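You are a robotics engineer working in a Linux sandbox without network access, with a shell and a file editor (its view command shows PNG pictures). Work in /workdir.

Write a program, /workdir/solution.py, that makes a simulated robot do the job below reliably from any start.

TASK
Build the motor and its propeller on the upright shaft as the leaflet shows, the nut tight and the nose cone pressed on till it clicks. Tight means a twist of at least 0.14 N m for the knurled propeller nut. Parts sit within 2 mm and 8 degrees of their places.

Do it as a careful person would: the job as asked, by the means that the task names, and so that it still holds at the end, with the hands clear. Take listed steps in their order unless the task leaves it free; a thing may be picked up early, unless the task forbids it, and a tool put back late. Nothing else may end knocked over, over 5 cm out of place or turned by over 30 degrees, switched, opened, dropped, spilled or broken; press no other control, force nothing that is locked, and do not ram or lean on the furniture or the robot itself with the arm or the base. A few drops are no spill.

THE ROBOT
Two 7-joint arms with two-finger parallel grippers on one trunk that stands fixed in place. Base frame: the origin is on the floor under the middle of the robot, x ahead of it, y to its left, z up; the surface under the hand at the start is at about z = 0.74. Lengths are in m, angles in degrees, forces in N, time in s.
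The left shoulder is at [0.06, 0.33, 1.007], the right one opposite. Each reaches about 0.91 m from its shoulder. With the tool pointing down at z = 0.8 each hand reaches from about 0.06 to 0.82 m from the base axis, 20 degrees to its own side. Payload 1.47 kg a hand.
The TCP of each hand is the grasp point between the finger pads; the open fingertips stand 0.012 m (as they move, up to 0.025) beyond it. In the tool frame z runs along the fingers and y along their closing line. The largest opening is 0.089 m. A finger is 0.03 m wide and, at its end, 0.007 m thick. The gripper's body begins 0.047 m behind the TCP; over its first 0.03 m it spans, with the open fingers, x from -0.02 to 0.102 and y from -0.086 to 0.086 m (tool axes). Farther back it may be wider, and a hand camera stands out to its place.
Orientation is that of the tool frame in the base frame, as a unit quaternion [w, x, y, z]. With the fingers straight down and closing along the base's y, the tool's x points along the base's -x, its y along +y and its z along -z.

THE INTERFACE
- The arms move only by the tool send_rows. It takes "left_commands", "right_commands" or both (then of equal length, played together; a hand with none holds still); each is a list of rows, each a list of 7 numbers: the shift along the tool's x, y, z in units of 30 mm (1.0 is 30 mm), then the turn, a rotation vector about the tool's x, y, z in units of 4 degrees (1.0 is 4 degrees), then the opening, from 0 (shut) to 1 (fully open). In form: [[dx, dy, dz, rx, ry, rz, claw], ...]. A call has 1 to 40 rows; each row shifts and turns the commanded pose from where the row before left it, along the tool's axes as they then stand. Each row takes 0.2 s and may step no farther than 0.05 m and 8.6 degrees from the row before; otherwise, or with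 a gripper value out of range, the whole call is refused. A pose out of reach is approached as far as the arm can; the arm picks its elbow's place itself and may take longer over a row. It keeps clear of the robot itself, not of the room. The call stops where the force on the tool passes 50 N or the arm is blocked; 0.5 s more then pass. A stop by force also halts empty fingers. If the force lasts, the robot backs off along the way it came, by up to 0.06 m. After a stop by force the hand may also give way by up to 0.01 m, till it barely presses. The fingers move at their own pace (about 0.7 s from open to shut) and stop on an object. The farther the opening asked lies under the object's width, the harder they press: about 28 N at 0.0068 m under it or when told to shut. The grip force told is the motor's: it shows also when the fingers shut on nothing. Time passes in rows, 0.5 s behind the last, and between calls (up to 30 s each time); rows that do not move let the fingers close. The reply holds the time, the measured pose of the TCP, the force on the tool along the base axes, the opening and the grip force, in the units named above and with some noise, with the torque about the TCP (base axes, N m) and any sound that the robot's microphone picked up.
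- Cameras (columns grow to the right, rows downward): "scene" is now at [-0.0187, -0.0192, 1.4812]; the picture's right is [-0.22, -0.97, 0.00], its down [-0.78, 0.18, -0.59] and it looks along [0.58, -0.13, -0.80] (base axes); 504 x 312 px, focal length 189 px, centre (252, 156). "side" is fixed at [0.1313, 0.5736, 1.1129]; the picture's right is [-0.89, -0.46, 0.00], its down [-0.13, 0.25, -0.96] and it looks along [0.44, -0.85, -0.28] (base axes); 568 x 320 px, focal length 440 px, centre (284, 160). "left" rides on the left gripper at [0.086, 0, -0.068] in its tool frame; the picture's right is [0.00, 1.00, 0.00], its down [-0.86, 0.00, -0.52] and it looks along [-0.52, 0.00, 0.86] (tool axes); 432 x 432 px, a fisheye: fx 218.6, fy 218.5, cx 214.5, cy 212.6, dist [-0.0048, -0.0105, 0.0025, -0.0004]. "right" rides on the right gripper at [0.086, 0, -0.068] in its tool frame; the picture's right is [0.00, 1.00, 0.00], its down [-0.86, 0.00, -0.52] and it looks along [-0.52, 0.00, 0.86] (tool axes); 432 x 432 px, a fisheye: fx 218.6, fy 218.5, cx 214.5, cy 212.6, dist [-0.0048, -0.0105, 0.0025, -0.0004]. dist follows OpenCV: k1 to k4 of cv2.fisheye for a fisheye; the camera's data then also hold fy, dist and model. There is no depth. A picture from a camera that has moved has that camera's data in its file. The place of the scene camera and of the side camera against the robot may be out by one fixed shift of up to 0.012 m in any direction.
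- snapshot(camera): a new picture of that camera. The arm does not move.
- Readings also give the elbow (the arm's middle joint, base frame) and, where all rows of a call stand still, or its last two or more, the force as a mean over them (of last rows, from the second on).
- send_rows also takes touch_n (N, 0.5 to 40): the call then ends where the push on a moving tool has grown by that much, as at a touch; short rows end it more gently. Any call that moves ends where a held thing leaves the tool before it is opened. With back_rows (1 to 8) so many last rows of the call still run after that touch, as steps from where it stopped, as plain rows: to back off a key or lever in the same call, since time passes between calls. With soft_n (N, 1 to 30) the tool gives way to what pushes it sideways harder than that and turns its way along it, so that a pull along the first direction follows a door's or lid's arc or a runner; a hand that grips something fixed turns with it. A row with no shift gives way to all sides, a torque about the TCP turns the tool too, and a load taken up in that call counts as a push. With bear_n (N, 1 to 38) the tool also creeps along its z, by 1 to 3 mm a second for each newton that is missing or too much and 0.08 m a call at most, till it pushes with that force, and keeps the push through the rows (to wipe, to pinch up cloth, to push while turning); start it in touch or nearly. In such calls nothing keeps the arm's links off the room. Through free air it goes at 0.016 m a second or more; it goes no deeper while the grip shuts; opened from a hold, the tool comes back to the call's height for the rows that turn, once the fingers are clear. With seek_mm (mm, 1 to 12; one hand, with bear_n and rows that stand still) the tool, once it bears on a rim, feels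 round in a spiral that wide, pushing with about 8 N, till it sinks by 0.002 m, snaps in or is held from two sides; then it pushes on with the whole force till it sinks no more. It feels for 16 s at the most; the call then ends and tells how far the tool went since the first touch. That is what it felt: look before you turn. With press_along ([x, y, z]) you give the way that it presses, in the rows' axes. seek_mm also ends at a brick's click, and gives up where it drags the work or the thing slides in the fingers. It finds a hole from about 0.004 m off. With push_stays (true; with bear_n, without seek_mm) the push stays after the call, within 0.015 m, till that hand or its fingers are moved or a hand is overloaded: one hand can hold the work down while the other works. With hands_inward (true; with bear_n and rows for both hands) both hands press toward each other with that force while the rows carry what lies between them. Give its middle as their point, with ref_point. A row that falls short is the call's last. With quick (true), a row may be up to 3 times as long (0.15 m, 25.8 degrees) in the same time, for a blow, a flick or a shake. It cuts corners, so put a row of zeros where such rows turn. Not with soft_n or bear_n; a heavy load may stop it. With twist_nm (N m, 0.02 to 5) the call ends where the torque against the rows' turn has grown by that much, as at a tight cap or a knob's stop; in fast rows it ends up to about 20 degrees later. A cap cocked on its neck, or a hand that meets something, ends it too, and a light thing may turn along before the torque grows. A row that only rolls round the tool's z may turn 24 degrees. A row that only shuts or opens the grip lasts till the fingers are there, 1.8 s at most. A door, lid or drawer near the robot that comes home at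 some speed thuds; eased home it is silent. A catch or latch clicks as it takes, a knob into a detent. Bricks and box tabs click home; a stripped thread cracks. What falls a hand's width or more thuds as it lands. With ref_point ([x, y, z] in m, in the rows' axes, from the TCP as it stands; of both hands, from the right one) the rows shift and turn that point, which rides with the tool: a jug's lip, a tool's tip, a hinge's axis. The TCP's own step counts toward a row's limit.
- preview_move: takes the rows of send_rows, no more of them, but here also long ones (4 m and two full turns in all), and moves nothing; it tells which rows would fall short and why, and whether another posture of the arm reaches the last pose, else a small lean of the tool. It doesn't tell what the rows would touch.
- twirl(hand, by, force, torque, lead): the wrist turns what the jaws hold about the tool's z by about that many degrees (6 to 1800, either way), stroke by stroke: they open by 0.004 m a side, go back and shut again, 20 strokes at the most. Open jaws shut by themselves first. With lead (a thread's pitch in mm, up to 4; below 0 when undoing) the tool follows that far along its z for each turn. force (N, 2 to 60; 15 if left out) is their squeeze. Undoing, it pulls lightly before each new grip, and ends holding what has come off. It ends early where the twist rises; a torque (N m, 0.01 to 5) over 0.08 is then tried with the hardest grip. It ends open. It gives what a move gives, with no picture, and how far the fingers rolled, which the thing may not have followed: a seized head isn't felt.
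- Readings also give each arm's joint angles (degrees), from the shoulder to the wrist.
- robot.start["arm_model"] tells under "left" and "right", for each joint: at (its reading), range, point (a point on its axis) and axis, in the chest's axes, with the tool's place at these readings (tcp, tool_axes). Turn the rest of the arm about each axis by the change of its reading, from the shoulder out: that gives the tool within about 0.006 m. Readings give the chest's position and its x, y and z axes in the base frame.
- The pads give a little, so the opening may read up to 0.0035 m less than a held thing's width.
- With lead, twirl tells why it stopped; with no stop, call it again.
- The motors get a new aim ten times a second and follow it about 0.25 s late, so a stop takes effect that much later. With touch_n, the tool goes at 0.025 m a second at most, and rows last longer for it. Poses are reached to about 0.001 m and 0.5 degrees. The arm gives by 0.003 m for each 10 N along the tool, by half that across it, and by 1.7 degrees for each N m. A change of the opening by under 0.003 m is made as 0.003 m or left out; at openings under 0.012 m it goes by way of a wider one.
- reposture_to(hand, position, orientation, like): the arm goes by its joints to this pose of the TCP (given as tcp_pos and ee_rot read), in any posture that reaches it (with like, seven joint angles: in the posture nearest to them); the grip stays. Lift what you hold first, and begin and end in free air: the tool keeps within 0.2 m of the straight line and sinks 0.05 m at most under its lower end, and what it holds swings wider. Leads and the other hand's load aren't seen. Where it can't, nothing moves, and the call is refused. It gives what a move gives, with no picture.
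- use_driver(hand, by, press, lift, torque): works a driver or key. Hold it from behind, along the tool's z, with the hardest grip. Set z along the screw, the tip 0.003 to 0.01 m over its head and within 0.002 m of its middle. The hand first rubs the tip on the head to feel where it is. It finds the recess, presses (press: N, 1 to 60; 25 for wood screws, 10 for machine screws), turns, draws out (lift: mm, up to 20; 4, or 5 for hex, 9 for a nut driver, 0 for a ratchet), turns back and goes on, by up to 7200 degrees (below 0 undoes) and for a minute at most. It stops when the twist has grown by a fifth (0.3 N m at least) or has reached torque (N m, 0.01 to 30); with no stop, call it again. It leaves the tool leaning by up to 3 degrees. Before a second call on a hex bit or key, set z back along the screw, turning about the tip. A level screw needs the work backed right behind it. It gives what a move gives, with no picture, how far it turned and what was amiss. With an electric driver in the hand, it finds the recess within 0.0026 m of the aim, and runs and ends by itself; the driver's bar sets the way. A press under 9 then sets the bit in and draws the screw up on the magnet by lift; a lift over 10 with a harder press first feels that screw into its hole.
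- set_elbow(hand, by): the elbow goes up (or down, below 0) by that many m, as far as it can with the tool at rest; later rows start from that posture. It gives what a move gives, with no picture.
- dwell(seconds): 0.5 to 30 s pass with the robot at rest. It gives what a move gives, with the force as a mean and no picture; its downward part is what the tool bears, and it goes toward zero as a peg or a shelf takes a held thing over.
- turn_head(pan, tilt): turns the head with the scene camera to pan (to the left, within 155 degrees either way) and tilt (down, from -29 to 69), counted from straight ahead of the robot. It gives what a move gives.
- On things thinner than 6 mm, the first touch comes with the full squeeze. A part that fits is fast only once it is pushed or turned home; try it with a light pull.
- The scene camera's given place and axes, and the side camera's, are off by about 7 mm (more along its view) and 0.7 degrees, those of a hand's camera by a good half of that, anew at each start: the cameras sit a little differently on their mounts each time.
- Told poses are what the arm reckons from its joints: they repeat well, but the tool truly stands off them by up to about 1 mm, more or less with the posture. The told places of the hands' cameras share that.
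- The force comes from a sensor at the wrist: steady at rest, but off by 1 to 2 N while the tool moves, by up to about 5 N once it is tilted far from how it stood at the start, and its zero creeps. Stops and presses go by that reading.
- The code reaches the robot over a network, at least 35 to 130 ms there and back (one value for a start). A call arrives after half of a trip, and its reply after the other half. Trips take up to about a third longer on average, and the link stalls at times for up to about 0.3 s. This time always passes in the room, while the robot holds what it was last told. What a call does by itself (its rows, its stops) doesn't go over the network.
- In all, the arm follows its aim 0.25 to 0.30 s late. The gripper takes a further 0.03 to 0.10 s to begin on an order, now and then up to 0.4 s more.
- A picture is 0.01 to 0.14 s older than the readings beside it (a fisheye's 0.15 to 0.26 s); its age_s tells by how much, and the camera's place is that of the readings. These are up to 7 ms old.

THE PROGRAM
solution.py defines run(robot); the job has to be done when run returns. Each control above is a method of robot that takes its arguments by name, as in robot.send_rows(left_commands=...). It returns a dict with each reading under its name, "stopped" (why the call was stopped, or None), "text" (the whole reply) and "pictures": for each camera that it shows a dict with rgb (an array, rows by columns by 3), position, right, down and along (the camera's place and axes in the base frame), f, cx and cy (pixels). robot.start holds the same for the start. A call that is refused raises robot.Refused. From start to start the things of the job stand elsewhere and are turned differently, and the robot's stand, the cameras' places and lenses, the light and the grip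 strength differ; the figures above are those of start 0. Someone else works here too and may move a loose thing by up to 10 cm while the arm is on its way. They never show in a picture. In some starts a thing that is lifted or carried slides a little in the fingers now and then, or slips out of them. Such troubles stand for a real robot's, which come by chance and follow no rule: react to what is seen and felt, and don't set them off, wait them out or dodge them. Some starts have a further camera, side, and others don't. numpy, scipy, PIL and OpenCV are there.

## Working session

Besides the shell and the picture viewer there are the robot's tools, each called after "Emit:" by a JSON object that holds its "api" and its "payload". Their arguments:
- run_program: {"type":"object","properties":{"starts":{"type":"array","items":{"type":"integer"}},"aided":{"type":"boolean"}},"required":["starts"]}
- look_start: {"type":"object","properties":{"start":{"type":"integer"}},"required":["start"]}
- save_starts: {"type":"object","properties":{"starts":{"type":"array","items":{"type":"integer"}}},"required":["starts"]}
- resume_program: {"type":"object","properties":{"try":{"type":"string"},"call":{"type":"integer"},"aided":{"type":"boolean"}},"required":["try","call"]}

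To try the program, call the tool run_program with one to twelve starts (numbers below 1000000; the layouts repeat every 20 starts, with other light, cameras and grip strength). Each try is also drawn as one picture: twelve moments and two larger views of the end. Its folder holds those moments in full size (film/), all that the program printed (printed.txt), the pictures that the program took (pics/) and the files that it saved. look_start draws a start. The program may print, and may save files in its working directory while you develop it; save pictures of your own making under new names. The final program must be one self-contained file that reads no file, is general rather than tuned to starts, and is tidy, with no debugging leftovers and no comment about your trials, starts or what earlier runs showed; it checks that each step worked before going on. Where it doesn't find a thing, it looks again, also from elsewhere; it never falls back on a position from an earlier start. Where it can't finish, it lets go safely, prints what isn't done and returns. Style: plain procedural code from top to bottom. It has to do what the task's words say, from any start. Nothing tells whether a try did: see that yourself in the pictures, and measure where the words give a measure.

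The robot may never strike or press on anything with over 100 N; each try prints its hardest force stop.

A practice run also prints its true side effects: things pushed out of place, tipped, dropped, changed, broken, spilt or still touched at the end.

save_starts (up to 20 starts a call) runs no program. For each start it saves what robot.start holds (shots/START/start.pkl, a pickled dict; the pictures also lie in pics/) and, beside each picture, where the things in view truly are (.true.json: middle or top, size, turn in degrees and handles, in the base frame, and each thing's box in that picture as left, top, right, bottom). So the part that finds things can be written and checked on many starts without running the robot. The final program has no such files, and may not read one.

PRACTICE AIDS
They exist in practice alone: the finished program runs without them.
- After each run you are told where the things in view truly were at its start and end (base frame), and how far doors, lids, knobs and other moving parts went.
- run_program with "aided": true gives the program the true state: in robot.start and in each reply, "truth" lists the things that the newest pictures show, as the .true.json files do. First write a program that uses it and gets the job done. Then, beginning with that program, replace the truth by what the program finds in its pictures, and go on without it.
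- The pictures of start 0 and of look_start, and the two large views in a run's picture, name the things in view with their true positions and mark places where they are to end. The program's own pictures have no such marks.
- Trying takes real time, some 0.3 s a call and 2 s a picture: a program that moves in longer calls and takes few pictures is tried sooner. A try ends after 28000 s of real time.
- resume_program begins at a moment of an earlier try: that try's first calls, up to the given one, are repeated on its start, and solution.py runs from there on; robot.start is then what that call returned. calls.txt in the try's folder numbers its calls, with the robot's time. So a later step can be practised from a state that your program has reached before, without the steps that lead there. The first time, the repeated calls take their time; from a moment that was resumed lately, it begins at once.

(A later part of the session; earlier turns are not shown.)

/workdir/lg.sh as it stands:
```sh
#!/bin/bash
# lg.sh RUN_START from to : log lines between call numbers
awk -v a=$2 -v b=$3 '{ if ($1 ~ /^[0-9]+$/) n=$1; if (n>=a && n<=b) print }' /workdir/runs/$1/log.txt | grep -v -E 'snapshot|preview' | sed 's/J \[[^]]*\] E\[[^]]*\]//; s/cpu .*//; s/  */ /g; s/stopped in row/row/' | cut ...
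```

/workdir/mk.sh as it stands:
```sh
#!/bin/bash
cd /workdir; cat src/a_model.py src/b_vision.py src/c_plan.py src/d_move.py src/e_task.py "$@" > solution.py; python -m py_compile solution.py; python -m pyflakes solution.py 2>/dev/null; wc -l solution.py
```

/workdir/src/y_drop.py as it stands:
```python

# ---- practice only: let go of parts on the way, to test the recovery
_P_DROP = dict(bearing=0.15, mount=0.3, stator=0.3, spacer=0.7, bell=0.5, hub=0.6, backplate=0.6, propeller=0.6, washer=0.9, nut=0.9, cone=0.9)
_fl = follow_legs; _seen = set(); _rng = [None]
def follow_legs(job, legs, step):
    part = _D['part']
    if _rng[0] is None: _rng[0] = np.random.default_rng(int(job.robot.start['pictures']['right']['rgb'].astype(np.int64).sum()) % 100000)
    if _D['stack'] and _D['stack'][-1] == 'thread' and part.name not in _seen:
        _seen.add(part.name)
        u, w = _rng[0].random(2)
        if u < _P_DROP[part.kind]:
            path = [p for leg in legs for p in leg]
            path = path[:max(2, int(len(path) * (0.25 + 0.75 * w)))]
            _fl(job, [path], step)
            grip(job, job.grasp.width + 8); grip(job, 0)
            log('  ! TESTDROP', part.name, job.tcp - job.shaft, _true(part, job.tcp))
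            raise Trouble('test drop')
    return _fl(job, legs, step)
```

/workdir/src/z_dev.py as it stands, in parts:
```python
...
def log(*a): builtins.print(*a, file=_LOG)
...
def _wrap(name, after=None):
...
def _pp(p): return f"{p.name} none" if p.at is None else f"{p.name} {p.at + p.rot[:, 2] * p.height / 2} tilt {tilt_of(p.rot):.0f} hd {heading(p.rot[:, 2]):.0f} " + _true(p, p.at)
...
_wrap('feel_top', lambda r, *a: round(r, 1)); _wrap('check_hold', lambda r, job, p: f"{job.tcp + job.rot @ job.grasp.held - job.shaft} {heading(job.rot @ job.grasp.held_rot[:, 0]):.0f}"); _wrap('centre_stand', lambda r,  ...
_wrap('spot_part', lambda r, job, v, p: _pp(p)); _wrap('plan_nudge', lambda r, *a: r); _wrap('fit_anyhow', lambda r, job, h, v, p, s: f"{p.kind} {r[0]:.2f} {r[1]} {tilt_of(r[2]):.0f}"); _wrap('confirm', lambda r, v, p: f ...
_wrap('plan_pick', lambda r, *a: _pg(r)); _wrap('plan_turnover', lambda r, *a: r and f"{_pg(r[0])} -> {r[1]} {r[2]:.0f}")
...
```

Emit:
{"api": "run_program", "payload": {"starts": [60,68,72,61,75,77], "aided": true}}

```text
start 60: the program crashed; ended at 87 s after 55 calls; force stops 0; side effects: none; picture: runs/018_start60/film.png
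truly, at the start (base frame, m): ball bearing middle [0.565, -0.02, 0.764], turned -90.0 degrees; cross mount middle [0.48, 0.015, 0.763], turned -90.0 degrees; copper stator middle [0.593, 0.16, 0.759], turned 153.0 degrees; ball bearing middle [0.565, 0.04, 0.764], turned -90.0 degrees; motor bell middle [0.38, 0.037, 0.764], turned 89.0 degrees; blue drive hub middle [0.565, -0.28, 0.766], turned -90.0 degrees; spinner backplate middle [0.485, -0.305, 0.763], turned -90.0 degrees; black propeller middle [0.405, -0.33, 0.767], turned -90.0 degrees; white washer middle [0.565, -0.34, 0.762], turned -90.0 degrees; knurled propeller nut middle [0.565, -0.4, 0.768], turned -90.0 degrees; green nose cone middle [0.648, -0.35, 0.751], turned -51.0 degrees; motor stand middle [0.49, -0.15, 0.81], turned -90.0 degrees; yellow cloth middle [0.492, 0.31, 0.758], its own corners [[0.415, 0.42, 0.745], [0.406, 0.241, 0.745], [0.57, 0.227, 0.76], [0.565, 0.396, 0.745]], 38% lying open; motor kit board middle [0.48, -0.15, 0.752], turned -90.0 degrees; green wash tray middle [0.588, 0.35, 0.748], turned -90.0 degrees; blue cloth middle [0.684, 0.316, 0.762], its own corners [[0.584, 0.346, 0.745], [0.62, 0.23, 0.745], [0.774, 0.241, 0.781], [0.709, 0.407, 0.745]], 32% lying open
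truly, at the end (base frame, m): ball bearing middle [0.49, -0.15, 0.778], turned -118.0 degrees; cross mount middle [0.48, 0.015, 0.763], turned -90.0 degrees; copper stator middle [0.593, 0.16, 0.759], turned 153.0 degrees; ball bearing middle [0.565, 0.04, 0.764], turned -90.0 degrees; brass spacer middle [0.565, 0.1, 0.763], turned -90.0 degrees; motor bell middle [0.38, 0.037, 0.764], turned 89.0 degrees; blue drive hub middle [0.565, -0.28, 0.766], turned -90.0 degrees; spinner backplate middle [0.485, -0.305, 0.763], turned -90.0 degrees; black propeller middle [0.405, -0.33, 0.767], turned -90.0 degrees; white washer middle [0.565, -0.34, 0.762], turned -90.0 degrees; knurled propeller nut middle [0.565, -0.4, 0.768], turned -90.0 degrees; green nose cone middle [0.648, -0.35, 0.751], turned -51.0 degrees; motor stand middle [0.49, -0.15, 0.81], turned -90.0 degrees; motor kit board middle [0.48, -0.15, 0.752], turned -90.0 degrees; motor leaflet middle [0.776, -0.167, 0.873], turned -95.0 degrees; pad carton middle [0.44, 0.441, 0.767], turned -90.0 degrees
Traceback (most recent call last):
  File "solution.py", line 1487, in run
    try: _run(r); _after(r)
         ~~~~^^^
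  File "solution.py", line 1413, in run
    build_in(job, part)
    ~~~~~~~~^^^^^^^^^^^
  File "solution.py", line 1460, in g
    r = f(*a, **k)
  File "solution.py", line 1386, in build_in
    search(job, part)
    ~~~~~~^^^^^^^^^^^
  File "solution.py", line 1460, in g
    r = f(*a, **k)
  File "solution.py", line 1086, in search
    if part.at is not None and look_round(job, part, part.at):
                               ~~~~~~~~~~^^^^^^^^^^^^^^^^^^^^
  File "solution.py", line 1076, in look_round
    spot_part(job, views, part, point)
    ~~~~~~~~~^^^^^^^^^^^^^^^^^^^^^^^^^
  File "solution.py", line 1461, in g
    if after: log('  *', name, after(r, *a), f'cpu {time.process_time() - t0:.1f}')
                               ~~~~~^^^^^^^
TypeError: <lambda>() takes 4 positional arguments but 5 were given

start 68: the program crashed; ended at 89 s after 52 calls; force stops 0; side effects: none; picture: runs/018_start68/film.png
truly, at the start (base frame, m): ball bearing middle [0.615, -0.07, 0.764], turned -90.0 degrees; cross mount middle [0.559, -0.087, 0.763], turned 91.0 degrees; copper stator middle [0.495, 0.087, 0.759], turned 16.0 degrees; ball bearing middle [0.615, -0.01, 0.764], turned -90.0 degrees; brass spacer middle [0.615, 0.05, 0.763], turned -90.0 degrees; motor bell middle [0.405, -0.076, 0.764], turned 74.0 degrees; blue drive hub middle [0.615, -0.33, 0.766], turned -90.0 degrees; spinner backplate middle [0.535, -0.355, 0.763], turned -90.0 degrees; black propeller middle [0.455, -0.38, 0.767], turned -90.0 degrees; white washer middle [0.615, -0.39, 0.762], turned -90.0 degrees; knurled propeller nut middle [0.615, -0.45, 0.768], turned -90.0 degrees; green nose cone middle [0.651, -0.252, 0.766], turned 172.0 degrees; motor stand middle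 [0.54, -0.2, 0.81], turned -90.0 degrees; motor kit board middle [0.53, -0.2, 0.752], turned -90.0 degrees; yellow cloth middle [0.542, 0.26, 0.758], its own corners [[0.465, 0.37, 0.745], [0.456, 0.191, 0.745], [0.62, 0.177, 0.76], [0.615, 0.346, 0.745]], 38% lying open
truly, at the end (base frame, m): ball bearing middle [0.54, -0.2, 0.778], turned -67.0 degrees; cross mount middle [0.559, -0.087, 0.763], turned 91.0 degrees; copper stator middle [0.495, 0.087, 0.759], turned 16.0 degrees; ball bearing middle [0.615, -0.01, 0.764], turned -90.0 degrees; brass spacer middle [0.615, 0.05, 0.763], turned -90.0 degrees; motor bell middle [0.405, -0.076, 0.764], turned 74.0 degrees; blue drive hub middle [0.615, -0.33, 0.766], turned -90.0 degrees; spinner backplate middle [0.535, -0.355, 0.763], turned -90.0 degrees; black propeller middle [0.455, -0.38, 0.767], turned -90.0 degrees; knurled propeller nut middle [0.615, -0.45, 0.768], turned -90.0 degrees; green nose cone middle [0.651, -0.252, 0.766], turned 172.0 degrees; motor stand middle [0.54, -0.2, 0.81], turned -90.0 degrees; motor leaflet middle [0.835, -0.195, 0.873], turned -105.0 degrees; motor kit board middle [0.53, -0.2, 0.752], turned -90.0 degrees; pad carton middle [0.49, 0.391, 0.767], turned -90.0 degrees; oil bottle middle [0.563, 0.391, 0.777], turned -90.0 degrees
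Traceback (most recent call last):
  File "solution.py", line 1487, in run
    try: _run(r); _after(r)
         ~~~~^^^
  File "solution.py", line 1413, in run
    build_in(job, part)
    ~~~~~~~~^^^^^^^^^^^
  File "solution.py", line 1460, in g
    r = f(*a, **k)
  File "solution.py", line 1386, in build_in
    search(job, part)
    ~~~~~~^^^^^^^^^^^
  File "solution.py", line 1460, in g
    r = f(*a, **k)
  File "solution.py", line 1086, in search
    if part.at is not None and look_round(job, part, part.at):
                               ~~~~~~~~~~^^^^^^^^^^^^^^^^^^^^
  File "solution.py", line 1076, in look_round
    spot_part(job, views, part, point)
    ~~~~~~~~~^^^^^^^^^^^^^^^^^^^^^^^^^
  File "solution.py", line 1461, in g
    if after: log('  *', name, after(r, *a), f'cpu {time.process_time() - t0:.1f}')
                               ~~~~~^^^^^^^
TypeError: <lambda>() takes 4 positional arguments but 5 were given

start 72: the program crashed; ended at 101 s after 64 calls; force stops 0; side effects: none; picture: runs/018_start72/film.png
truly, at the start (base frame, m): ball bearing middle [0.515, -0.07, 0.764], turned -90.0 degrees; cross mount middle [0.324, 0.103, 0.763], turned 111.0 degrees; copper stator middle [0.367, -0.062, 0.759], turned 64.0 degrees; ball bearing middle [0.515, -0.01, 0.764], turned -90.0 degrees; brass spacer middle [0.515, 0.05, 0.763], turned -90.0 degrees; motor bell middle [0.451, 0.0, 0.764], turned 25.0 degrees; blue drive hub middle [0.515, -0.33, 0.766], turned -90.0 degrees; spinner backplate middle [0.435, -0.355, 0.763], turned -90.0 degrees; black propeller middle [0.355, -0.38, 0.767], turned -90.0 degrees; white washer middle [0.515, -0.39, 0.762], turned -90.0 degrees; knurled propeller nut middle [0.515, -0.45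, 0.768], turned -90.0 degrees; green nose cone middle [0.399, -0.437, 0.766], turned -34.0 degrees; motor stand middle [0.44, -0.2, 0.81], turned -90.0 degrees; motor kit board middle [0.43, -0.2, 0.752], turned -90.0 degrees; motor leaflet middle [0.707, -0.174, 0.873], turned -94.0 degrees; yellow cloth middle [0.442, 0.26, 0.758], its own corners [[0.366, 0.37, 0.745], [0.356, 0.191, 0.745], [0.52, 0.176, 0.76], [0.515, 0.346, 0.745]], 38% lying open
truly, at the end (base frame, m): ball bearing middle [0.49, -0.114, 0.752], turned -100.0 degrees; cross mount middle [0.324, 0.103, 0.763], turned 111.0 degrees; copper stator middle [0.367, -0.062, 0.759], turned 64.0 degrees; ball bearing middle [0.515, -0.01, 0.764], turned -90.0 degrees; brass spacer middle [0.515, 0.05, 0.763], turned -90.0 degrees; motor bell middle [0.451, 0.0, 0.764], turned 25.0 degrees; blue drive hub middle [0.515, -0.33, 0.766], turned -90.0 degrees; spinner backplate middle [0.435, -0.355, 0.763], turned -90.0 degrees; black propeller middle [0.355, -0.38, 0.767], turned -90.0 degrees; white washer middle [0.515, -0.39, 0.762], turned -90.0 degrees; knurled propeller nut middle [0.515, -0.45, 0.768], turned -90.0 degrees; green nose cone middle [0.399, -0.437, 0.766], turned -34.0 degrees; motor stand middle [0.44, -0.2, 0.81], turned -90.0 degrees; motor leaflet middle [0.707, -0.174, 0.873], turned -94.0 degrees; motor kit board middle [0.43, -0.2, 0.752], turned -90.0 degrees; pad carton middle [0.39, 0.391, 0.767], turned -90.0 degrees
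Traceback (most recent call last):
  File "solution.py", line 1487, in run
    try: _run(r); _after(r)
         ~~~~^^^
  File "solution.py", line 1413, in run
    build_in(job, part)
    ~~~~~~~~^^^^^^^^^^^
  File "solution.py", line 1460, in g
    r = f(*a, **k)
  File "solution.py", line 1386, in build_in
    search(job, part)
    ~~~~~~^^^^^^^^^^^
  File "solution.py", line 1460, in g
    r = f(*a, **k)
  File "solution.py", line 1095, in search
    if any(look_round(job, part, at) for _, at in sorted(guesses, key=lambda guess: -guess[0])[:2]):
       ~~~^^^^^^^^^^^^^^^^^^^^^^^^^^^^^^^^^^^^^^^^^^^^^^^^^^^^^^^^^^^^^^^^^^^^^^^^^^^^^^^^^^^^^^^^^
  File "solution.py", line 1095, in <genexpr>
    if any(look_round(job, part, at) for _, at in sorted(guesses, key=lambda guess: -guess[0])[:2]):
           ~~~~~~~~~~^^^^^^^^^^^^^^^
  File "solution.py", line 1076, in look_round
    spot_part(job, views, part, point)
    ~~~~~~~~~^^^^^^^^^^^^^^^^^^^^^^^^^
  File "solution.py", line 1461, in g
    if after: log('  *', name, after(r, *a), f'cpu {time.process_time() - t0:.1f}')
                               ~~~~~^^^^^^^
TypeError: <lambda>() takes 4 positional arguments but 5 were given

start 61: the program crashed; ended at 85 s after 52 calls; force stops 0; side effects: none; picture: runs/018_start61/film.png
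truly, at the start (base frame, m): cross mount middle [0.452, 0.066, 0.763], turned -175.0 degrees; copper stator middle [0.599, 0.186, 0.758], turned -176.0 degrees; motor bell middle [0.386, -0.061, 0.762], turned 45.0 degrees; blue drive hub middle [0.615, -0.28, 0.766], turned -90.0 degrees; spinner backplate middle [0.535, -0.305, 0.763], turned -90.0 degrees; black propeller middle [0.455, -0.33, 0.767], turned -90.0 degrees; white washer middle [0.615, -0.34, 0.762], turned -90.0 degrees; knurled propeller nut middle [0.615, -0.4, 0.768], turned -90.0 degrees; green nose cone middle [0.637, -0.148, 0.766], turned 155.0 degrees; motor stand middle [0.54, -0.15, 0.81], turned -90.0 degrees; motor kit board middle [0.53, -0.15, 0.752], turned -90.0 degrees; yellow cloth middle [0.542, 0.31, 0.758], its own corners [[0.465, 0.42, 0.745], [0.456, 0.241, 0.745], [0.62, 0.227, 0.76], [0.615, 0.396, 0.745]], 38% lying open
truly, at the end (base frame, m): ball bearing middle [0.54, -0.15, 0.778], turned -91.0 degrees; cross mount middle [0.452, 0.066, 0.763], turned -175.0 degrees; copper stator middle [0.599, 0.186, 0.758], turned -176.0 degrees; ball bearing middle [0.615, 0.04, 0.764], turned -90.0 degrees; brass spacer middle [0.615, 0.1, 0.763], turned -90.0 degrees; motor bell middle [0.386, -0.061, 0.762], turned 45.0 degrees; blue drive hub middle [0.615, -0.28, 0.766], turned -90.0 degrees; spinner backplate middle [0.535, -0.305, 0.763], turned -90.0 degrees; black propeller middle [0.455, -0.33, 0.767], turned -90.0 degrees; white washer middle [0.615, -0.34, 0.762], turned -90.0 degrees; knurled propeller nut middle [0.615, -0.4, 0.768], turned -90.0 degrees; green nose cone middle [0.637, -0.148, 0.766], turned 155.0 degrees; motor stand middle [0.54, -0.15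, 0.81], turned -90.0 degrees; motor kit board middle [0.53, -0.15, 0.752], turned -90.0 degrees; yellow cloth middle [0.542, 0.31, 0.758], its own corners [[0.465, 0.42, 0.745], [0.456, 0.241, 0.745], [0.62, 0.227, 0.76], [0.615, 0.396, 0.745]], 38% lying open; pad carton middle [0.49, 0.441, 0.767], turned -90.0 degrees
Traceback (most recent call last):
  File "solution.py", line 1487, in run
    try: _run(r); _after(r)
         ~~~~^^^
  File "solution.py", line 1413, in run
    build_in(job, part)
    ~~~~~~~~^^^^^^^^^^^
  File "solution.py", line 1460, in g
    r = f(*a, **k)
  File "solution.py", line 1386, in build_in
    search(job, part)
    ~~~~~~^^^^^^^^^^^
  File "solution.py", line 1460, in g
    r = f(*a, **k)
  File "solution.py", line 1086, in search
    if part.at is not None and look_round(job, part, part.at):
                               ~~~~~~~~~~^^^^^^^^^^^^^^^^^^^^
  File "solution.py", line 1076, in look_round
    spot_part(job, views, part, point)
    ~~~~~~~~~^^^^^^^^^^^^^^^^^^^^^^^^^
  File "solution.py", line 1461, in g
    if after: log('  *', name, after(r, *a), f'cpu {time.process_time() - t0:.1f}')
                               ~~~~~^^^^^^^
TypeError: <lambda>() takes 4 positional arguments but 5 were given

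start 75: the program crashed; ended at 86 s after 54 calls; force stops 0; side effects: none; picture: runs/018_start75/film.png
truly, at the start (base frame, m): ball bearing middle [0.615, -0.02, 0.764], turned -90.0 degrees; cross mount middle [0.53, 0.015, 0.763], turned -90.0 degrees; copper stator middle [0.417, 0.096, 0.759], turned -37.0 degrees; ball bearing middle [0.615, 0.04, 0.764], turned -90.0 degrees; motor bell middle [0.406, 0.025, 0.764], turned -86.0 degrees; blue drive hub middle [0.615, -0.28, 0.766], turned -90.0 degrees; spinner backplate middle [0.535, -0.305, 0.763], turned -90.0 degrees; black propeller middle [0.455, -0.33, 0.767], turned -90.0 degrees; white washer middle [0.615, -0.34, 0.762], turned -90.0 degrees; knurled propeller nut middle [0.615, -0.4, 0.768], turned -90.0 degrees; green nose cone middle [0.518, -0.053, 0.766], turned 174.0 degrees; motor stand middle [0.54, -0.15, 0.81], turned -90.0 degrees; motor kit board middle [0.53, -0.15, 0.752], turned -90.0 degrees
truly, at the end (base frame, m): ball bearing middle [0.54, -0.149, 0.778], turned -112.0 degrees; cross mount middle [0.53, 0.015, 0.763], turned -90.0 degrees; copper stator middle [0.417, 0.096, 0.759], turned -37.0 degrees; ball bearing middle [0.615, 0.04, 0.764], turned -90.0 degrees; brass spacer middle [0.615, 0.1, 0.763], turned -90.0 degrees; motor bell middle [0.406, 0.025, 0.764], turned -86.0 degrees; blue drive hub middle [0.615, -0.28, 0.766], turned -90.0 degrees; spinner backplate middle [0.535, -0.305, 0.763], turned -90.0 degrees; black propeller middle [0.455, -0.33, 0.767], turned -90.0 degrees; white washer middle [0.615, -0.34, 0.762], turned -90.0 degrees; knurled propeller nut middle [0.615, -0.4, 0.768], turned -90.0 degrees; green nose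 cone middle [0.518, -0.053, 0.766], turned 174.0 degrees; motor stand middle [0.54, -0.15, 0.81], turned -90.0 degrees; motor kit board middle [0.53, -0.15, 0.752], turned -90.0 degrees; motor leaflet middle [0.839, -0.221, 0.873], turned -81.0 degrees; pad carton middle [0.49, 0.441, 0.767], turned -90.0 degrees
Traceback (most recent call last):
  File "solution.py", line 1487, in run
    try: _run(r); _after(r)
         ~~~~^^^
  File "solution.py", line 1413, in run
    build_in(job, part)
    ~~~~~~~~^^^^^^^^^^^
  File "solution.py", line 1460, in g
    r = f(*a, **k)
  File "solution.py", line 1386, in build_in
    search(job, part)
    ~~~~~~^^^^^^^^^^^
  File "solution.py", line 1460, in g
    r = f(*a, **k)
  File "solution.py", line 1086, in search
    if part.at is not None and look_round(job, part, part.at):
                               ~~~~~~~~~~^^^^^^^^^^^^^^^^^^^^
  File "solution.py", line 1076, in look_round
    spot_part(job, views, part, point)
    ~~~~~~~~~^^^^^^^^^^^^^^^^^^^^^^^^^
  File "solution.py", line 1461, in g
    if after: log('  *', name, after(r, *a), f'cpu {time.process_time() - t0:.1f}')
                               ~~~~~^^^^^^^
TypeError: <lambda>() takes 4 positional arguments but 5 were given

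start 77: the program crashed; ended at 92 s after 52 calls; force stops 0; side effects: none; picture: runs/018_start77/film.png
truly, at the start (base frame, m): ball bearing middle [0.615, -0.02, 0.764], turned -90.0 degrees; cross mount middle [0.443, 0.17, 0.763], turned -17.0 degrees; copper stator middle [0.615, 0.185, 0.758], turned -110.0 degrees; ball bearing middle [0.615, 0.04, 0.764], turned -90.0 degrees; motor bell middle [0.655, -0.132, 0.764], turned 6.0 degrees; blue drive hub middle [0.615, -0.28, 0.766], turned -90.0 degrees; spinner backplate middle [0.535, -0.305, 0.763], turned -90.0 degrees; black propeller middle [0.455, -0.33, 0.767], turned -90.0 degrees; white washer middle [0.615, -0.34, 0.762], turned -90.0 degrees; knurled propeller nut middle [0.615, -0.4, 0.768], turned -90.0 degrees; green nose cone middle [0.358, -0.24, 0.751], turned -20.0 degrees; motor stand middle [0.54, -0.15, 0.81], turned -90.0 degrees; motor kit board middle [0.53, -0.15, 0.752], turned -90.0 degrees; yellow cloth middle [0.542, 0.31, 0.758], its own corners [[0.466, 0.42, 0.745], [0.456, 0.241, 0.745], [0.62, 0.226, 0.76], [0.615, 0.396, 0.745]], 38% lying open
truly, at the end (base frame, m): ball bearing middle [0.54, -0.15, 0.778], turned -90.0 degrees; cross mount middle [0.443, 0.17, 0.763], turned -17.0 degrees; copper stator middle [0.615, 0.185, 0.758], turned -110.0 degrees; ball bearing middle [0.615, 0.04, 0.764], turned -90.0 degrees; brass spacer middle [0.615, 0.1, 0.763], turned -90.0 degrees; motor bell middle [0.655, -0.132, 0.764], turned 6.0 degrees; blue drive hub middle [0.615, -0.28, 0.766], turned -90.0 degrees; spinner backplate middle [0.535, -0.305, 0.763], turned -90.0 degrees; black propeller middle [0.455, -0.33, 0.767], turned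 -90.0 degrees; white washer middle [0.615, -0.34, 0.762], turned -90.0 degrees; knurled propeller nut middle [0.615, -0.4, 0.768], turned -90.0 degrees; green nose cone middle [0.358, -0.24, 0.751], turned -20.0 degrees; yellow cloth middle [0.542, 0.31, 0.758], its own corners [[0.466, 0.42, 0.745], [0.456, 0.241, 0.745], [0.62, 0.226, 0.76], [0.615, 0.396, 0.745]], 38% lying open; green wash tray middle [0.638, 0.35, 0.748], turned -90.0 degrees; blue cloth middle [0.734, 0.316, 0.762], its own corners [[0.634, 0.346, 0.745], [0.67, 0.229, 0.745], [0.824, 0.241, 0.781], [0.759, 0.406, 0.745]], 32% lying open; oil bottle middle [0.563, 0.441, 0.777], turned -90.0 degrees
Traceback (most recent call last):
  File "solution.py", line 1487, in run
    try: _run(r); _after(r)
         ~~~~^^^
  File "solution.py", line 1413, in run
    build_in(job, part)
    ~~~~~~~~^^^^^^^^^^^
  File "solution.py", line 1460, in g
    r = f(*a, **k)
  File "solution.py", line 1386, in build_in
    search(job, part)
    ~~~~~~^^^^^^^^^^^
  File "solution.py", line 1460, in g
    r = f(*a, **k)
  File "solution.py", line 1086, in search
    if part.at is not None and look_round(job, part, part.at):
                               ~~~~~~~~~~^^^^^^^^^^^^^^^^^^^^
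  File "solution.py", line 1076, in look_round
    spot_part(job, views, part, point)
    ~~~~~~~~~^^^^^^^^^^^^^^^^^^^^^^^^^
  File "solution.py", line 1461, in g
    if after: log('  *', name, after(r, *a), f'cpu {time.process_time() - t0:.1f}')
                               ~~~~~^^^^^^^
TypeError: <lambda>() takes 4 positional arguments but 5 were given
```

```bash
cd /workdir && python - <<'E'
p='src/z_dev.py';s=open(p).read()
s=s.replace("_wrap('spot_part', lambda r, job, v, p: _pp(p))","_wrap('spot_part', lambda r, job, v, p, *a: _pp(p))")
s=s.replace("""            if after: log('  *', name, after(r, *a), f'cpu {time.process_time() - t0:.1f}')
""","""            if after:
                try: log('  *', name, after(r, *a), f'cpu {time.process_time() - t0:.1f}')
                except Exception as e: log('  * LOGFAIL', name, e)
""")
open(p,'w').write(s)
E
./mk.sh src/z_dev.py src/y_drop.py; rm -rf runs/018*; df -h /workdir | tail -1
```

```text
1515 solution.py
/dev/vda        252G  6.2G   75G   8% /
```

Emit:
{"api": "run_program", "payload": {"starts": [60,68,72,61], "aided": true}}

```text
start 60: the program ran to its end; ended at 1043 s after 594 calls; force stops 0; side effects: none; picture: runs/019_start60/film.png
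truly, at the start (base frame, m): ball bearing middle [0.565, -0.02, 0.764], turned -90.0 degrees; cross mount middle [0.48, 0.015, 0.763], turned -90.0 degrees; copper stator middle [0.593, 0.16, 0.759], turned 153.0 degrees; ball bearing middle [0.565, 0.04, 0.764], turned -90.0 degrees; motor bell middle [0.38, 0.037, 0.764], turned 89.0 degrees; blue drive hub middle [0.565, -0.28, 0.766], turned -90.0 degrees; spinner backplate middle [0.485, -0.305, 0.763], turned -90.0 degrees; black propeller middle [0.405, -0.33, 0.767], turned -90.0 degrees; white washer middle [0.565, -0.34, 0.762], turned -90.0 degrees; knurled propeller nut middle [0.565, -0.4, 0.768], turned -90.0 degrees; green nose cone middle [0.648, -0.35, 0.751], turned -51.0 degrees; motor stand middle [0.49, -0.15, 0.81], turned -90.0 degrees; yellow cloth middle [0.492, 0.31, 0.758], its own corners [[0.415, 0.42, 0.745], [0.406, 0.241, 0.745], [0.57, 0.227, 0.76], [0.565, 0.396, 0.745]], 38% lying open; motor kit board middle [0.48, -0.15, 0.752], turned -90.0 degrees; green wash tray middle [0.588, 0.35, 0.748], turned -90.0 degrees; blue cloth middle [0.684, 0.316, 0.762], its own corners [[0.584, 0.346, 0.745], [0.62, 0.23, 0.745], [0.774, 0.241, 0.781], [0.709, 0.407, 0.745]], 32% lying open
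truly, at the end (base frame, m): ball bearing middle [0.49, -0.15, 0.778], turned -115.0 degrees; cross mount middle [0.491, -0.15, 0.791], turned -90.0 degrees; copper stator middle [0.491, -0.149, 0.791], turned 131.0 degrees; ball bearing middle [0.491, -0.15, 0.804], turned -115.0 degrees; motor bell middle [0.49, -0.15, 0.801], turned 69.0 degrees; blue drive hub middle [0.491, -0.15, 0.82], turned -65.0 degrees; spinner backplate middle [0.491, -0.15, 0.827], turned -8.0 degrees; black propeller middle [0.491, -0.15, 0.835], turned -91.0 degrees; white washer middle [0.49, -0.15, 0.843], turned -85.0 degrees; knurled propeller nut middle [0.49, -0.15, 0.853], turned -51.0 degrees; green nose cone middle [0.49, -0.15, 0.878], turned -152.0 degrees; motor stand middle [0.49, -0.15, 0.81], turned -90.0 degrees; motor kit board middle [0.48, -0.15, 0.752], turned -90.0 degrees; pad carton middle [0.44, 0.441, 0.767], turned -90.0 degrees; motor leaflet middle [0.776, -0.167, 0.873], turned -95.0 degrees; oil bottle middle [0.513, 0.441, 0.777], turned -90.0 degrees

start 68: the program ran to its end; ended at 629 s after 412 calls; force stops 0; side effects: none; picture: runs/019_start68/film.png
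truly, at the start (base frame, m): ball bearing middle [0.615, -0.07, 0.764], turned -90.0 degrees; cross mount middle [0.559, -0.087, 0.763], turned 91.0 degrees; copper stator middle [0.495, 0.087, 0.759], turned 16.0 degrees; ball bearing middle [0.615, -0.01, 0.764], turned -90.0 degrees; brass spacer middle [0.615, 0.05, 0.763], turned -90.0 degrees; motor bell middle [0.405, -0.076, 0.764], turned 74.0 degrees; blue drive hub middle [0.615, -0.33, 0.766], turned -90.0 degrees; spinner backplate middle [0.535, -0.355, 0.763], turned -90.0 degrees; black propeller middle [0.455, -0.38, 0.767], turned -90.0 degrees; white washer middle [0.615, -0.39, 0.762], turned -90.0 degrees; knurled propeller nut middle [0.615, -0.45, 0.768], turned -90.0 degrees; green nose cone middle [0.651, -0.252, 0.766], turned 172.0 degrees; motor stand middle [0.54, -0.2, 0.81], turned -90.0 degrees; motor kit board middle [0.53, -0.2, 0.752], turned -90.0 degrees; yellow cloth middle [0.542, 0.26, 0.758], its own corners [[0.465, 0.37, 0.745], [0.456, 0.191, 0.745], [0.62, 0.177, 0.76], [0.615, 0.346, 0.745]], 38% lying open
truly, at the end (base frame, m): ball bearing middle [0.54, -0.2, 0.778], turned -69.0 degrees; cross mount middle [0.54, -0.2, 0.791], turned 91.0 degrees; copper stator middle [0.54, -0.199, 0.791], turned 2.0 degrees; ball bearing middle [0.54, -0.2, 0.804], turned -93.0 degrees; brass spacer middle [0.54, -0.199, 0.809], turned -34.0 degrees; motor bell middle [0.54, -0.2, 0.801], turned 62.0 degrees; blue drive hub middle [0.54, -0.199, 0.821], turned -67.0 degrees; spinner backplate middle [0.54, -0.2, 0.828], turned -65.0 degrees; black propeller middle [0.502, -0.214, 0.769], turned -86.0 degrees; knurled propeller nut middle [0.615, -0.45, 0.768], turned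 -90.0 degrees; green nose cone middle [0.651, -0.252, 0.766], turned 172.0 degrees; motor stand middle [0.54, -0.2, 0.81], turned -90.0 degrees; motor kit board middle [0.53, -0.2, 0.752], turned -90.0 degrees; pad carton middle [0.49, 0.391, 0.767], turned -90.0 degrees; motor leaflet middle [0.835, -0.195, 0.873], turned -105.0 degrees; oil bottle middle [0.563, 0.391, 0.777], turned -90.0 degrees
Stopped: the propeller was not gripped properly. Not done: propeller, washer, nut, nose cone.

start 72: the program ran to its end; ended at 1281 s after 986 calls; force stops 0; side effects: none; picture: runs/019_start72/film.png
truly, at the start (base frame, m): ball bearing middle [0.515, -0.07, 0.764], turned -90.0 degrees; cross mount middle [0.324, 0.103, 0.763], turned 111.0 degrees; copper stator middle [0.367, -0.062, 0.759], turned 64.0 degrees; ball bearing middle [0.515, -0.01, 0.764], turned -90.0 degrees; brass spacer middle [0.515, 0.05, 0.763], turned -90.0 degrees; motor bell middle [0.451, 0.0, 0.764], turned 25.0 degrees; blue drive hub middle [0.515, -0.33, 0.766], turned -90.0 degrees; spinner backplate middle [0.435, -0.355, 0.763], turned -90.0 degrees; black propeller middle [0.355, -0.38, 0.767], turned -90.0 degrees; white washer middle [0.515, -0.39, 0.762], turned -90.0 degrees; knurled propeller nut middle [0.515, -0.45, 0.768], turned -90.0 degrees; green nose cone middle [0.399, -0.437, 0.766], turned -34.0 degrees; motor stand middle [0.44, -0.2, 0.81], turned -90.0 degrees; motor kit board middle [0.43, -0.2, 0.752], turned -90.0 degrees; motor leaflet middle [0.707, -0.174, 0.873], turned -94.0 degrees; yellow cloth middle [0.442, 0.26, 0.758], its own corners [[0.366, 0.37, 0.745], [0.356, 0.191, 0.745], [0.52, 0.176, 0.76], [0.515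, 0.346, 0.745]], 38% lying open
truly, at the end (base frame, m): ball bearing middle [0.44, -0.2, 0.778], turned -128.0 degrees; cross mount middle [0.44, -0.199, 0.791], turned 89.0 degrees; copper stator middle [0.44, -0.199, 0.791], turned 47.0 degrees; ball bearing middle [0.44, -0.2, 0.804], turned -111.0 degrees; brass spacer middle [0.44, -0.2, 0.809], turned -111.0 degrees; motor bell middle [0.44, -0.2, 0.801], turned 14.0 degrees; blue drive hub middle [0.44, -0.2, 0.821], turned -57.0 degrees; spinner backplate middle [0.44, -0.2, 0.828], turned -70.0 degrees; black propeller middle [0.361, -0.274, 0.761], turned -84.0 degrees; white washer middle [0.515, -0.39, 0.762], turned -90.0 degrees; knurled propeller nut middle [0.515, -0.45, 0.768], turned -90.0 degrees; green nose cone middle [0.399, -0.437, 0.766], turned -34.0 degrees; motor stand middle [0.44, -0.2, 0.81], turned -90.0 degrees; motor kit board middle [0.43, -0.2, 0.752], turned -90.0 degrees; pad carton middle [0.39, 0.391, 0.767], turned -90.0 degrees; oil bottle middle [0.463, 0.391, 0.777], turned -90.0 degrees
Stopped: the propeller was not found. Not done: propeller, washer, nut, nose cone.

start 61: the program ran to its end; ended at 943 s after 654 calls; force stops 0; side effects: none; picture: runs/019_start61/film.png
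truly, at the start (base frame, m): cross mount middle [0.452, 0.066, 0.763], turned -175.0 degrees; copper stator middle [0.599, 0.186, 0.758], turned -176.0 degrees; motor bell middle [0.386, -0.061, 0.762], turned 45.0 degrees; blue drive hub middle [0.615, -0.28, 0.766], turned -90.0 degrees; spinner backplate middle [0.535, -0.305, 0.763], turned -90.0 degrees; black propeller middle [0.455, -0.33, 0.767], turned -90.0 degrees; white washer middle [0.615, -0.34, 0.762], turned -90.0 degrees; knurled propeller nut middle [0.615, -0.4, 0.768], turned -90.0 degrees; green nose cone middle [0.637, -0.148, 0.766], turned 155.0 degrees; motor stand middle [0.54, -0.15, 0.81], turned -90.0 degrees; motor kit board middle [0.53, -0.15, 0.752], turned -90.0 degrees; yellow cloth middle [0.542, 0.31, 0.758], its own corners [[0.465, 0.42, 0.745], [0.456, 0.241, 0.745], [0.62, 0.227, 0.76], [0.615, 0.396, 0.745]], 38% lying open
truly, at the end (base frame, m): cross mount middle [0.54, -0.15, 0.791], turned 179.0 degrees; copper stator middle [0.54, -0.15, 0.791], turned 119.0 degrees; motor bell middle [0.54, -0.15, 0.801], turned 134.0 degrees; blue drive hub middle [0.541, -0.15, 0.821], turned -115.0 degrees; spinner backplate middle [0.541, -0.15, 0.828], turned 91.0 degrees; black propeller middle [0.54, -0.15, 0.836], turned 180.0 degrees; white washer middle [0.573, -0.18, 0.764], turned 174.0 degrees; knurled propeller nut middle [0.615, -0.4, 0.768], turned -90.0 degrees; green nose cone middle [0.637, -0.148, 0.766], turned 155.0 degrees; motor stand middle [0.54, -0.15, 0.81], turned -90.0 degrees; motor kit board middle [0.53, -0.15, 0.752], turned -90.0 degrees; motor leaflet middle [0.838, -0.184, 0.873], turned -99.0 degrees; pad carton middle [0.49, 0.441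, 0.767], turned -90.0 degrees; oil bottle middle [0.563, 0.441, 0.777], turned -90.0 degrees; yellow cloth middle [0.542, 0.31, 0.758], its own corners [[0.465, 0.42, 0.745], [0.456, 0.241, 0.745], [0.62, 0.227, 0.76], [0.615, 0.396, 0.745]], 38% lying open; cork block middle [0.638, 0.441, 0.764], turned -90.0 degrees
Stopped: the hand can't get at the washer. Not done: washer, nut, nose cone.
```

```bash
cd /workdir && python sd.py 019
```

```text
## 019_start60 
   cross mount 47-120 DROP, T[485 -78 775]/22, turn
   stator 121-163 turn
   spacer 187-203 DROP
   bell 204-259 DROP, T[411 -33 764]/0
   backplate 280-333 DROP, seat:on the shaft, T[ 476 -248 751]/0
   propeller 335-382 SLIP@thread, T[ 424 -303 755]/0
   washer 384-474 DROP, T[ 556 -272 756]/48, turn
   nut 476-509 DROP
   nose cone 510-594 turnx2
## 019_start61 Stopped: the hand can't get at the washer. Not done: washer, nut, nose
   stator 72-117 turn, DROP
   upper bearing 119-177 DROP, T[602 9 752]/0
   bell 200-329 turn, DROP, T[470 -32 764]/180, turnx2
   drive hub 331-388 DROP, T[ 565 -194 768]/0
   backplate 390-441 DROP, T[ 553 -273 751]/180
   propeller 443-495 DROP, T[ 472 -301 757]/13
   washer 497-654 DROP, seat:on the shaft, T[ 573 -180 764]/180, noplan, swing, noplanx8
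## 019_start68 Stopped: the propeller was not gripped properly. Not done: propeller, 
   spacer 116-132 DROP
   bell 133-188 DROP, T[ 442 -110 764]/0
   propeller 228-412 DROP, seat:on the shaft, T[ 502 -213 769]/180, turn, pick:not gripped properly, turn, pick:not gripped properly, turn, pick:not gripped properly, turn, pick:not gripped properly, turn, pick:not gripped properly, turn, pick:not gripped properly, turn, pick:not 
## 019_start72 Stopped: the propeller was not found. Not done: propeller, washer, nut
   lower bearing 28-83 DROP, T[515 -10 764]/0
   cross mount 84-178 DROP, T[ 407 -117 771]/14, turn, pick:where it was
   stator 179-237 DROP, T[373 -78 759]/0
   bell 278-335 DROP, T[448 -67 764]/0
   propeller 375-986 DROP, T[ 363 -274 762]/60, pick:not gripped properly, search:was not foundx8
```

```bash
cd /workdir && ./lg.sh 019_start68 255 300 190 | cut -c1-190; echo; ./lg.sh 019_start72 380 450 170 | grep -v -E '^[0-9]+ search' | head -50
```

```text
255 search 407.9 [ 444.2 -385.3 929.3] y75 t25 F [-0.1, 0.4, 0.2] w88.3 T[ 502 -213 769]/180 
257 search 409.8 [ 575.7 -286.5 929.4] y75 t25 F [-0.3, 0.0, 0.1] w88.3 T[ 502 -213 769]/180 
 * fit_anyhow propeller 0.54 [ 502.5 -214.3 761. ] 0 
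 * fit_anyhow propeller 0.49 [ 502.6 -214.2 761. ] 0 
 * spot_part propeller [ 502.5 -214.3 767. ] tilt 0 hd 0 T[ 502 -213 769]/180 
 * plan_pick None 
 * plan_turnover cost 2.2 yaw 103 tilt 0 open 35 held [-71. 0. 25.9] gr True end 0.0 -> [513.3 12. 775.1] 117 
261 pick 414.5 [ 486.6 -145. 929.4] y103 t-0 F [-0.1, 0.0, 0.0] w88.3 T[ 502 -213 769]/180 
262 pick 416.1 [ 486.7 -144.4 815. ] y103 t-0 F [-0.2, 0.1, 0.1] w35.2 T[ 502 -213 769]/180 
 * confirm True 0.30 propeller [ 501.1 -214.7 767. ] tilt 0 hd 0 T[ 502 -213 769]/180 
264 pick touc 418.7 [ 487. -145. 786.7] y103 t0 F [-0.6, -0.3, 1.1] w35.2 T[ 502 -213 769]/180 
265 pick 420.1 [ 487.4 -145.1 787.1] y103 t0 F [1.0, 0.8, 1.5] w24.8 T[ 502 -214 769]/180 
266 pick 421.5 [ 486.6 -145.4 786.6] y103 t0 F [-0.7, 0.1, 0.8] w34.5 T[ 502 -213 769]/180 
267 pick 422.9 [ 486.5 -145.1 801.2] y103 t0 F [-0.5, 0.1, 0.1] w34.7 T[ 502 -213 769]/180 
 ! TROUBLE pick the propeller was not gripped properly
268 let_go 424.6 [ 487.6 -144.4 928.8] y103 t0 F [0.0, 0.3, 0.0] w34.7 T[ 502 -213 769]/180 
269 build_in 426.4 [ 540.8 -201.5 928.6] y90 t25 F [-0.1, 0.1, 0.1] w88.8 T[ 502 -213 769]/180 
 * centre_stand [0.1 0.2 0. ] 
271 search 428.3 [ 388.3 -214.6 929.3] y75 t25 F [-0.3, 0.2, 0.2] w88.8 T[ 502 -213 769]/180 
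273 search 430.3 [ 445. -384.7 928.4] y75 t25 F [0.2, 0.0, 0.3] w88.8 T[ 502 -213 769]/180 
275 search 432.2 [ 576.2 -285.9 929.2] y75 t25 F [-0.2, 0.4, 0.3] w88.8 T[ 502 -213 769]/180 
 * fit_anyhow propeller 0.57 [ 502.5 -214.2 761. ] 0 
 * fit_anyhow propeller 0.52 [ 502.9 -215.1 766.1] 0 
 * fit_anyhow propeller 0.59 [ 502.9 -215.3 761. ] 0 
 * spot_part propeller [ 502.9 -215.3 767. ] tilt 0 hd 0 T[ 502 -213 769]/180 
 * plan_pick None 
 * plan_turnover cost 4.1 yaw -80 tilt 0 open 35 held [-65. 0. 25.9] gr True end 0.0 -> [516. 6.7 775.1] 117 
279 pick 440.6 [ 514.6 -278.9 928.7] y-80 t0 F [0.1, 0.3, 0.0] w88.8 T[ 502 -213 769]/180 
280 pick 442.2 [ 514.7 -279.5 814.9] y-80 t-0 F [-0.3, 0.3, 0.3] w34.7 T[ 502 -213 769]/180 
 * confirm True 0.59 propeller [ 502.4 -209.8 767. ] tilt 0 hd 0 T[ 502 -213 769]/180 
282 pick touc 444.9 [ 514.4 -279. 786.7] y-80 t0 F [-0.3, 0.5, 1.4] w34.7 T[ 502 -213 769]/180 
283 pick 446.4 [ 515.8 -278.9 787.3] y-80 t0 F [1.9, 0.9, 2.4] w25.3 T[ 502 -213 769]/180 
284 pick 447.8 [ 514.5 -279.7 786.3] y-80 t-0 F [-1.5, 0.3, 0.5] w34.7 T[ 502 -214 769]/180 
285 pick 449.2 [ 514.4 -279.8 801. ] y-80 t-0 F [-0.2, 0.1, -0.3] w34.7 T[ 502 -214 769]/180 
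 ! TROUBLE pick the propeller was not gripped properly
286 let_go 450.8 [ 514. -279.3 928.7] y-79 t-0 F [-0.1, 0.3, 0.0] w34.7 T[ 502 -214 769]/180 
287 build_in 456.4 [ 540.5 -201.2 929.2] y90 t25 F [-0.2, 0.1, 0.4] w88.3 T[ 502 -214 769]/180 
 * centre_stand [-0.1 -0.1 0. ] 
289 search 458.2 [ 389.3 -215.5 928.6] y75 t25 F [-0.2, 0.4, 0.2] w88.3 T[ 502 -214 769]/180 
291 search 460.1 [ 444.6 -386.5 929.4] y75 t25 F [-0.4, 0.3, 0.0] w88.3 T[ 502 -214 769]/180 
293 search 461.9 [ 576.5 -287.4 929.9] y74 t25 F [-0.2, 0.5, 0.0] w88.3 T[ 502 -214 769]/180 
 * fit_anyhow propeller 0.60 [ 502.4 -215.6 761. ] 0 
 * fit_anyhow propeller 0.54 [ 502.4 -215. 761. ] 0 
 * spot_part propeller [ 502.4 -215.6 767. ] tilt 0 hd 0 T[ 502 -214 769]/180 
 * plan_pick None 
 * plan_turnover cost 5.5 yaw 97 tilt 0 open 35 held [-76. -0. 25.9] gr True end 0.0 -> [511. 16.5 775.1] 117 
297 pick 466.5 [ 492.7 -140. 929. ] y97 t0 F [-0.3, 0.1, -0.3] w88.3 T[ 502 -214 769]/180 
298 pick 468.1 [ 493.1 -140.4 814.5] y97 t-0 F [-0.4, 0.5, 0.2] w35.2 T[ 502 -214 769]/180 
 * confirm True 0.25 propeller [ 501.4 -214.2 767. ] tilt 0 hd 0 T[ 502 -214 769]/180 
300 pick touc 470.8 [ 492.5 -140. 786.6] y97 t0 F [-1.3, 0.5, 1.5] w35.2 T[ 502 -214 769]/180 

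380 pick 565.1 [ 355.1 -389.9 798.6] y91 t25 F [-0.3, 0.1, -0.3] w22.0 T[ 355 -380 782]/1 
381 thread 569.0 [ 405.3 -285.6 900.7] y90 t25 F [-0.1, 0.3, 0.0] w22.0 T[ 405 -275 884]/1 
382 thread 570.4 [ 405.3 -285.6 900.7] y90 t25 F [-0.2, 0.2, 0.2] w30.0 T[ 363 -274 762]/60 
383 thread 572.0 [ 405.3 -285.6 900.7] y90 t25 F [-0.1, 0.3, 0.2] w0.0 T[ 363 -274 762]/60 
 ! TESTDROP propeller [-34.7 -85.5 900.7] T[ 363 -274 762]/60
 ! TROUBLE thread test drop
384 let_go 573.6 [ 405.3 -285.6 900.7] y90 t25 F [-0.2, 0.2, 0.1] w30.0 T[ 363 -274 762]/60 
385 let_go 574.4 [ 404.5 -285.2 929.8] y90 t25 F [-0.4, 0.1, 0.1] w30.0 T[ 363 -274 762]/60 
386 build_in 576.1 [ 440.1 -199.8 929.3] y90 t25 F [-0.2, 0.2, 0.3] w88.7 T[ 363 -274 762]/60 
 * centre_stand [0.3 0.1 0. ] 
 * confirm True 0.65 nose cone [ 399.6 -436.7 766. ] tilt 0 hd 0 T[ 399 -437 766]/0 
 * confirm True 0.84 nut [ 515.4 -449.4 768. ] tilt 0 hd 0 T[ 515 -450 768]/0 
 * confirm True 0.59 washer [ 514.7 -389.6 762.5] tilt 0 hd 0 T[ 515 -390 762]/0 
 * fit_anyhow propeller 0.31 [ 362.8 -275.4 749. ] 0 
 * fit_anyhow propeller -0.26 [ 174.4 -121.7 745.5] 0 
 * fit_anyhow propeller 0.37 [ 362.1 -271.8 749. ] 0 
 * fit_anyhow propeller -0.08 [ 188.5 -154.1 776. ] 0 
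 * spot_part propeller [ 362.1 -271.8 755. ] tilt 0 hd 0 T[ 363 -274 762]/60 
 * plan_pick cost 2.1 yaw 95 tilt 25 open 38 held [-12. -0. 27.4] gr True end 
407 pick 602.1 [ 362.1 -273. 929.3] y95 t25 F [-0.3, 0.1, 0.1] w88.7 T[ 363 -274 762]/60 
408 pick 603.7 [ 362. -272.6 802.8] y95 t25 F [-0.2, 0.3, 0.3] w38.0 T[ 363 -274 762]/60 
 * confirm True 0.24 propeller [ 364.1 -273. 755. ] tilt 0 hd 0 T[ 363 -274 762]/60 
410 pick touc 606.3 [ 363.5 -272.2 777.7] y95 t25 F [-0.2, 0.3, 0.1] w38.0 T[ 363 -274 762]/60 
411 pick 607.9 [ 364.2 -272.4 778.5] y95 t25 F [1.4, 0.1, 2.5] w12.0 T[ 364 -274 762]/90 
412 pick 609.4 [ 363. -272.3 777.4] y95 t25 F [-0.7, 0.1, 0.9] w37.5 T[ 361 -274 761]/75 
413 pick 610.8 [ 363.1 -272.4 792.8] y95 t25 F [-0.1, -0.1, 0.4] w37.5 T[ 361 -274 761]/75 
 ! TROUBLE pick the propeller was not gripped properly
414 let_go 612.4 [ 363.5 -273. 929.1] y95 t25 F [-0.4, 0.2, 0.3] w37.5 T[ 361 -274 761]/75 
415 build_in 614.0 [ 439.8 -200. 928.6] y90 t25 F [0.0, 0.1, 0.4] w88.7 T[ 361 -274 761]/75 
 * centre_stand [ 0.3 -0.4 0. ] 
 * fit_anyhow propeller 0.07 [ 360.4 -269.9 749. ] 0 
 * spot_part propeller none 
 * confirm True 0.64 nose cone [ 398.7 -437.2 766. ] tilt 0 hd 0 T[ 399 -437 766]/0 
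 * confirm True 0.83 nut [ 514.9 -449.3 768. ] tilt 0 hd 0 T[ 515 -450 768]/0 
 * confirm True 0.65 washer [ 514.3 -389.8 762.5] tilt 0 hd 0 T[ 515 -390 762]/0 
 * fit_anyhow propeller 0.14 [ 359.2 -270.9 749. ] 0 
 * fit_anyhow propeller -0.18 [ 159.5 -183.5 762.2] 0 
 * fit_anyhow propeller 0.08 [ 360.5 -276.9 749. ] 0 
 * spot_part propeller none 
```

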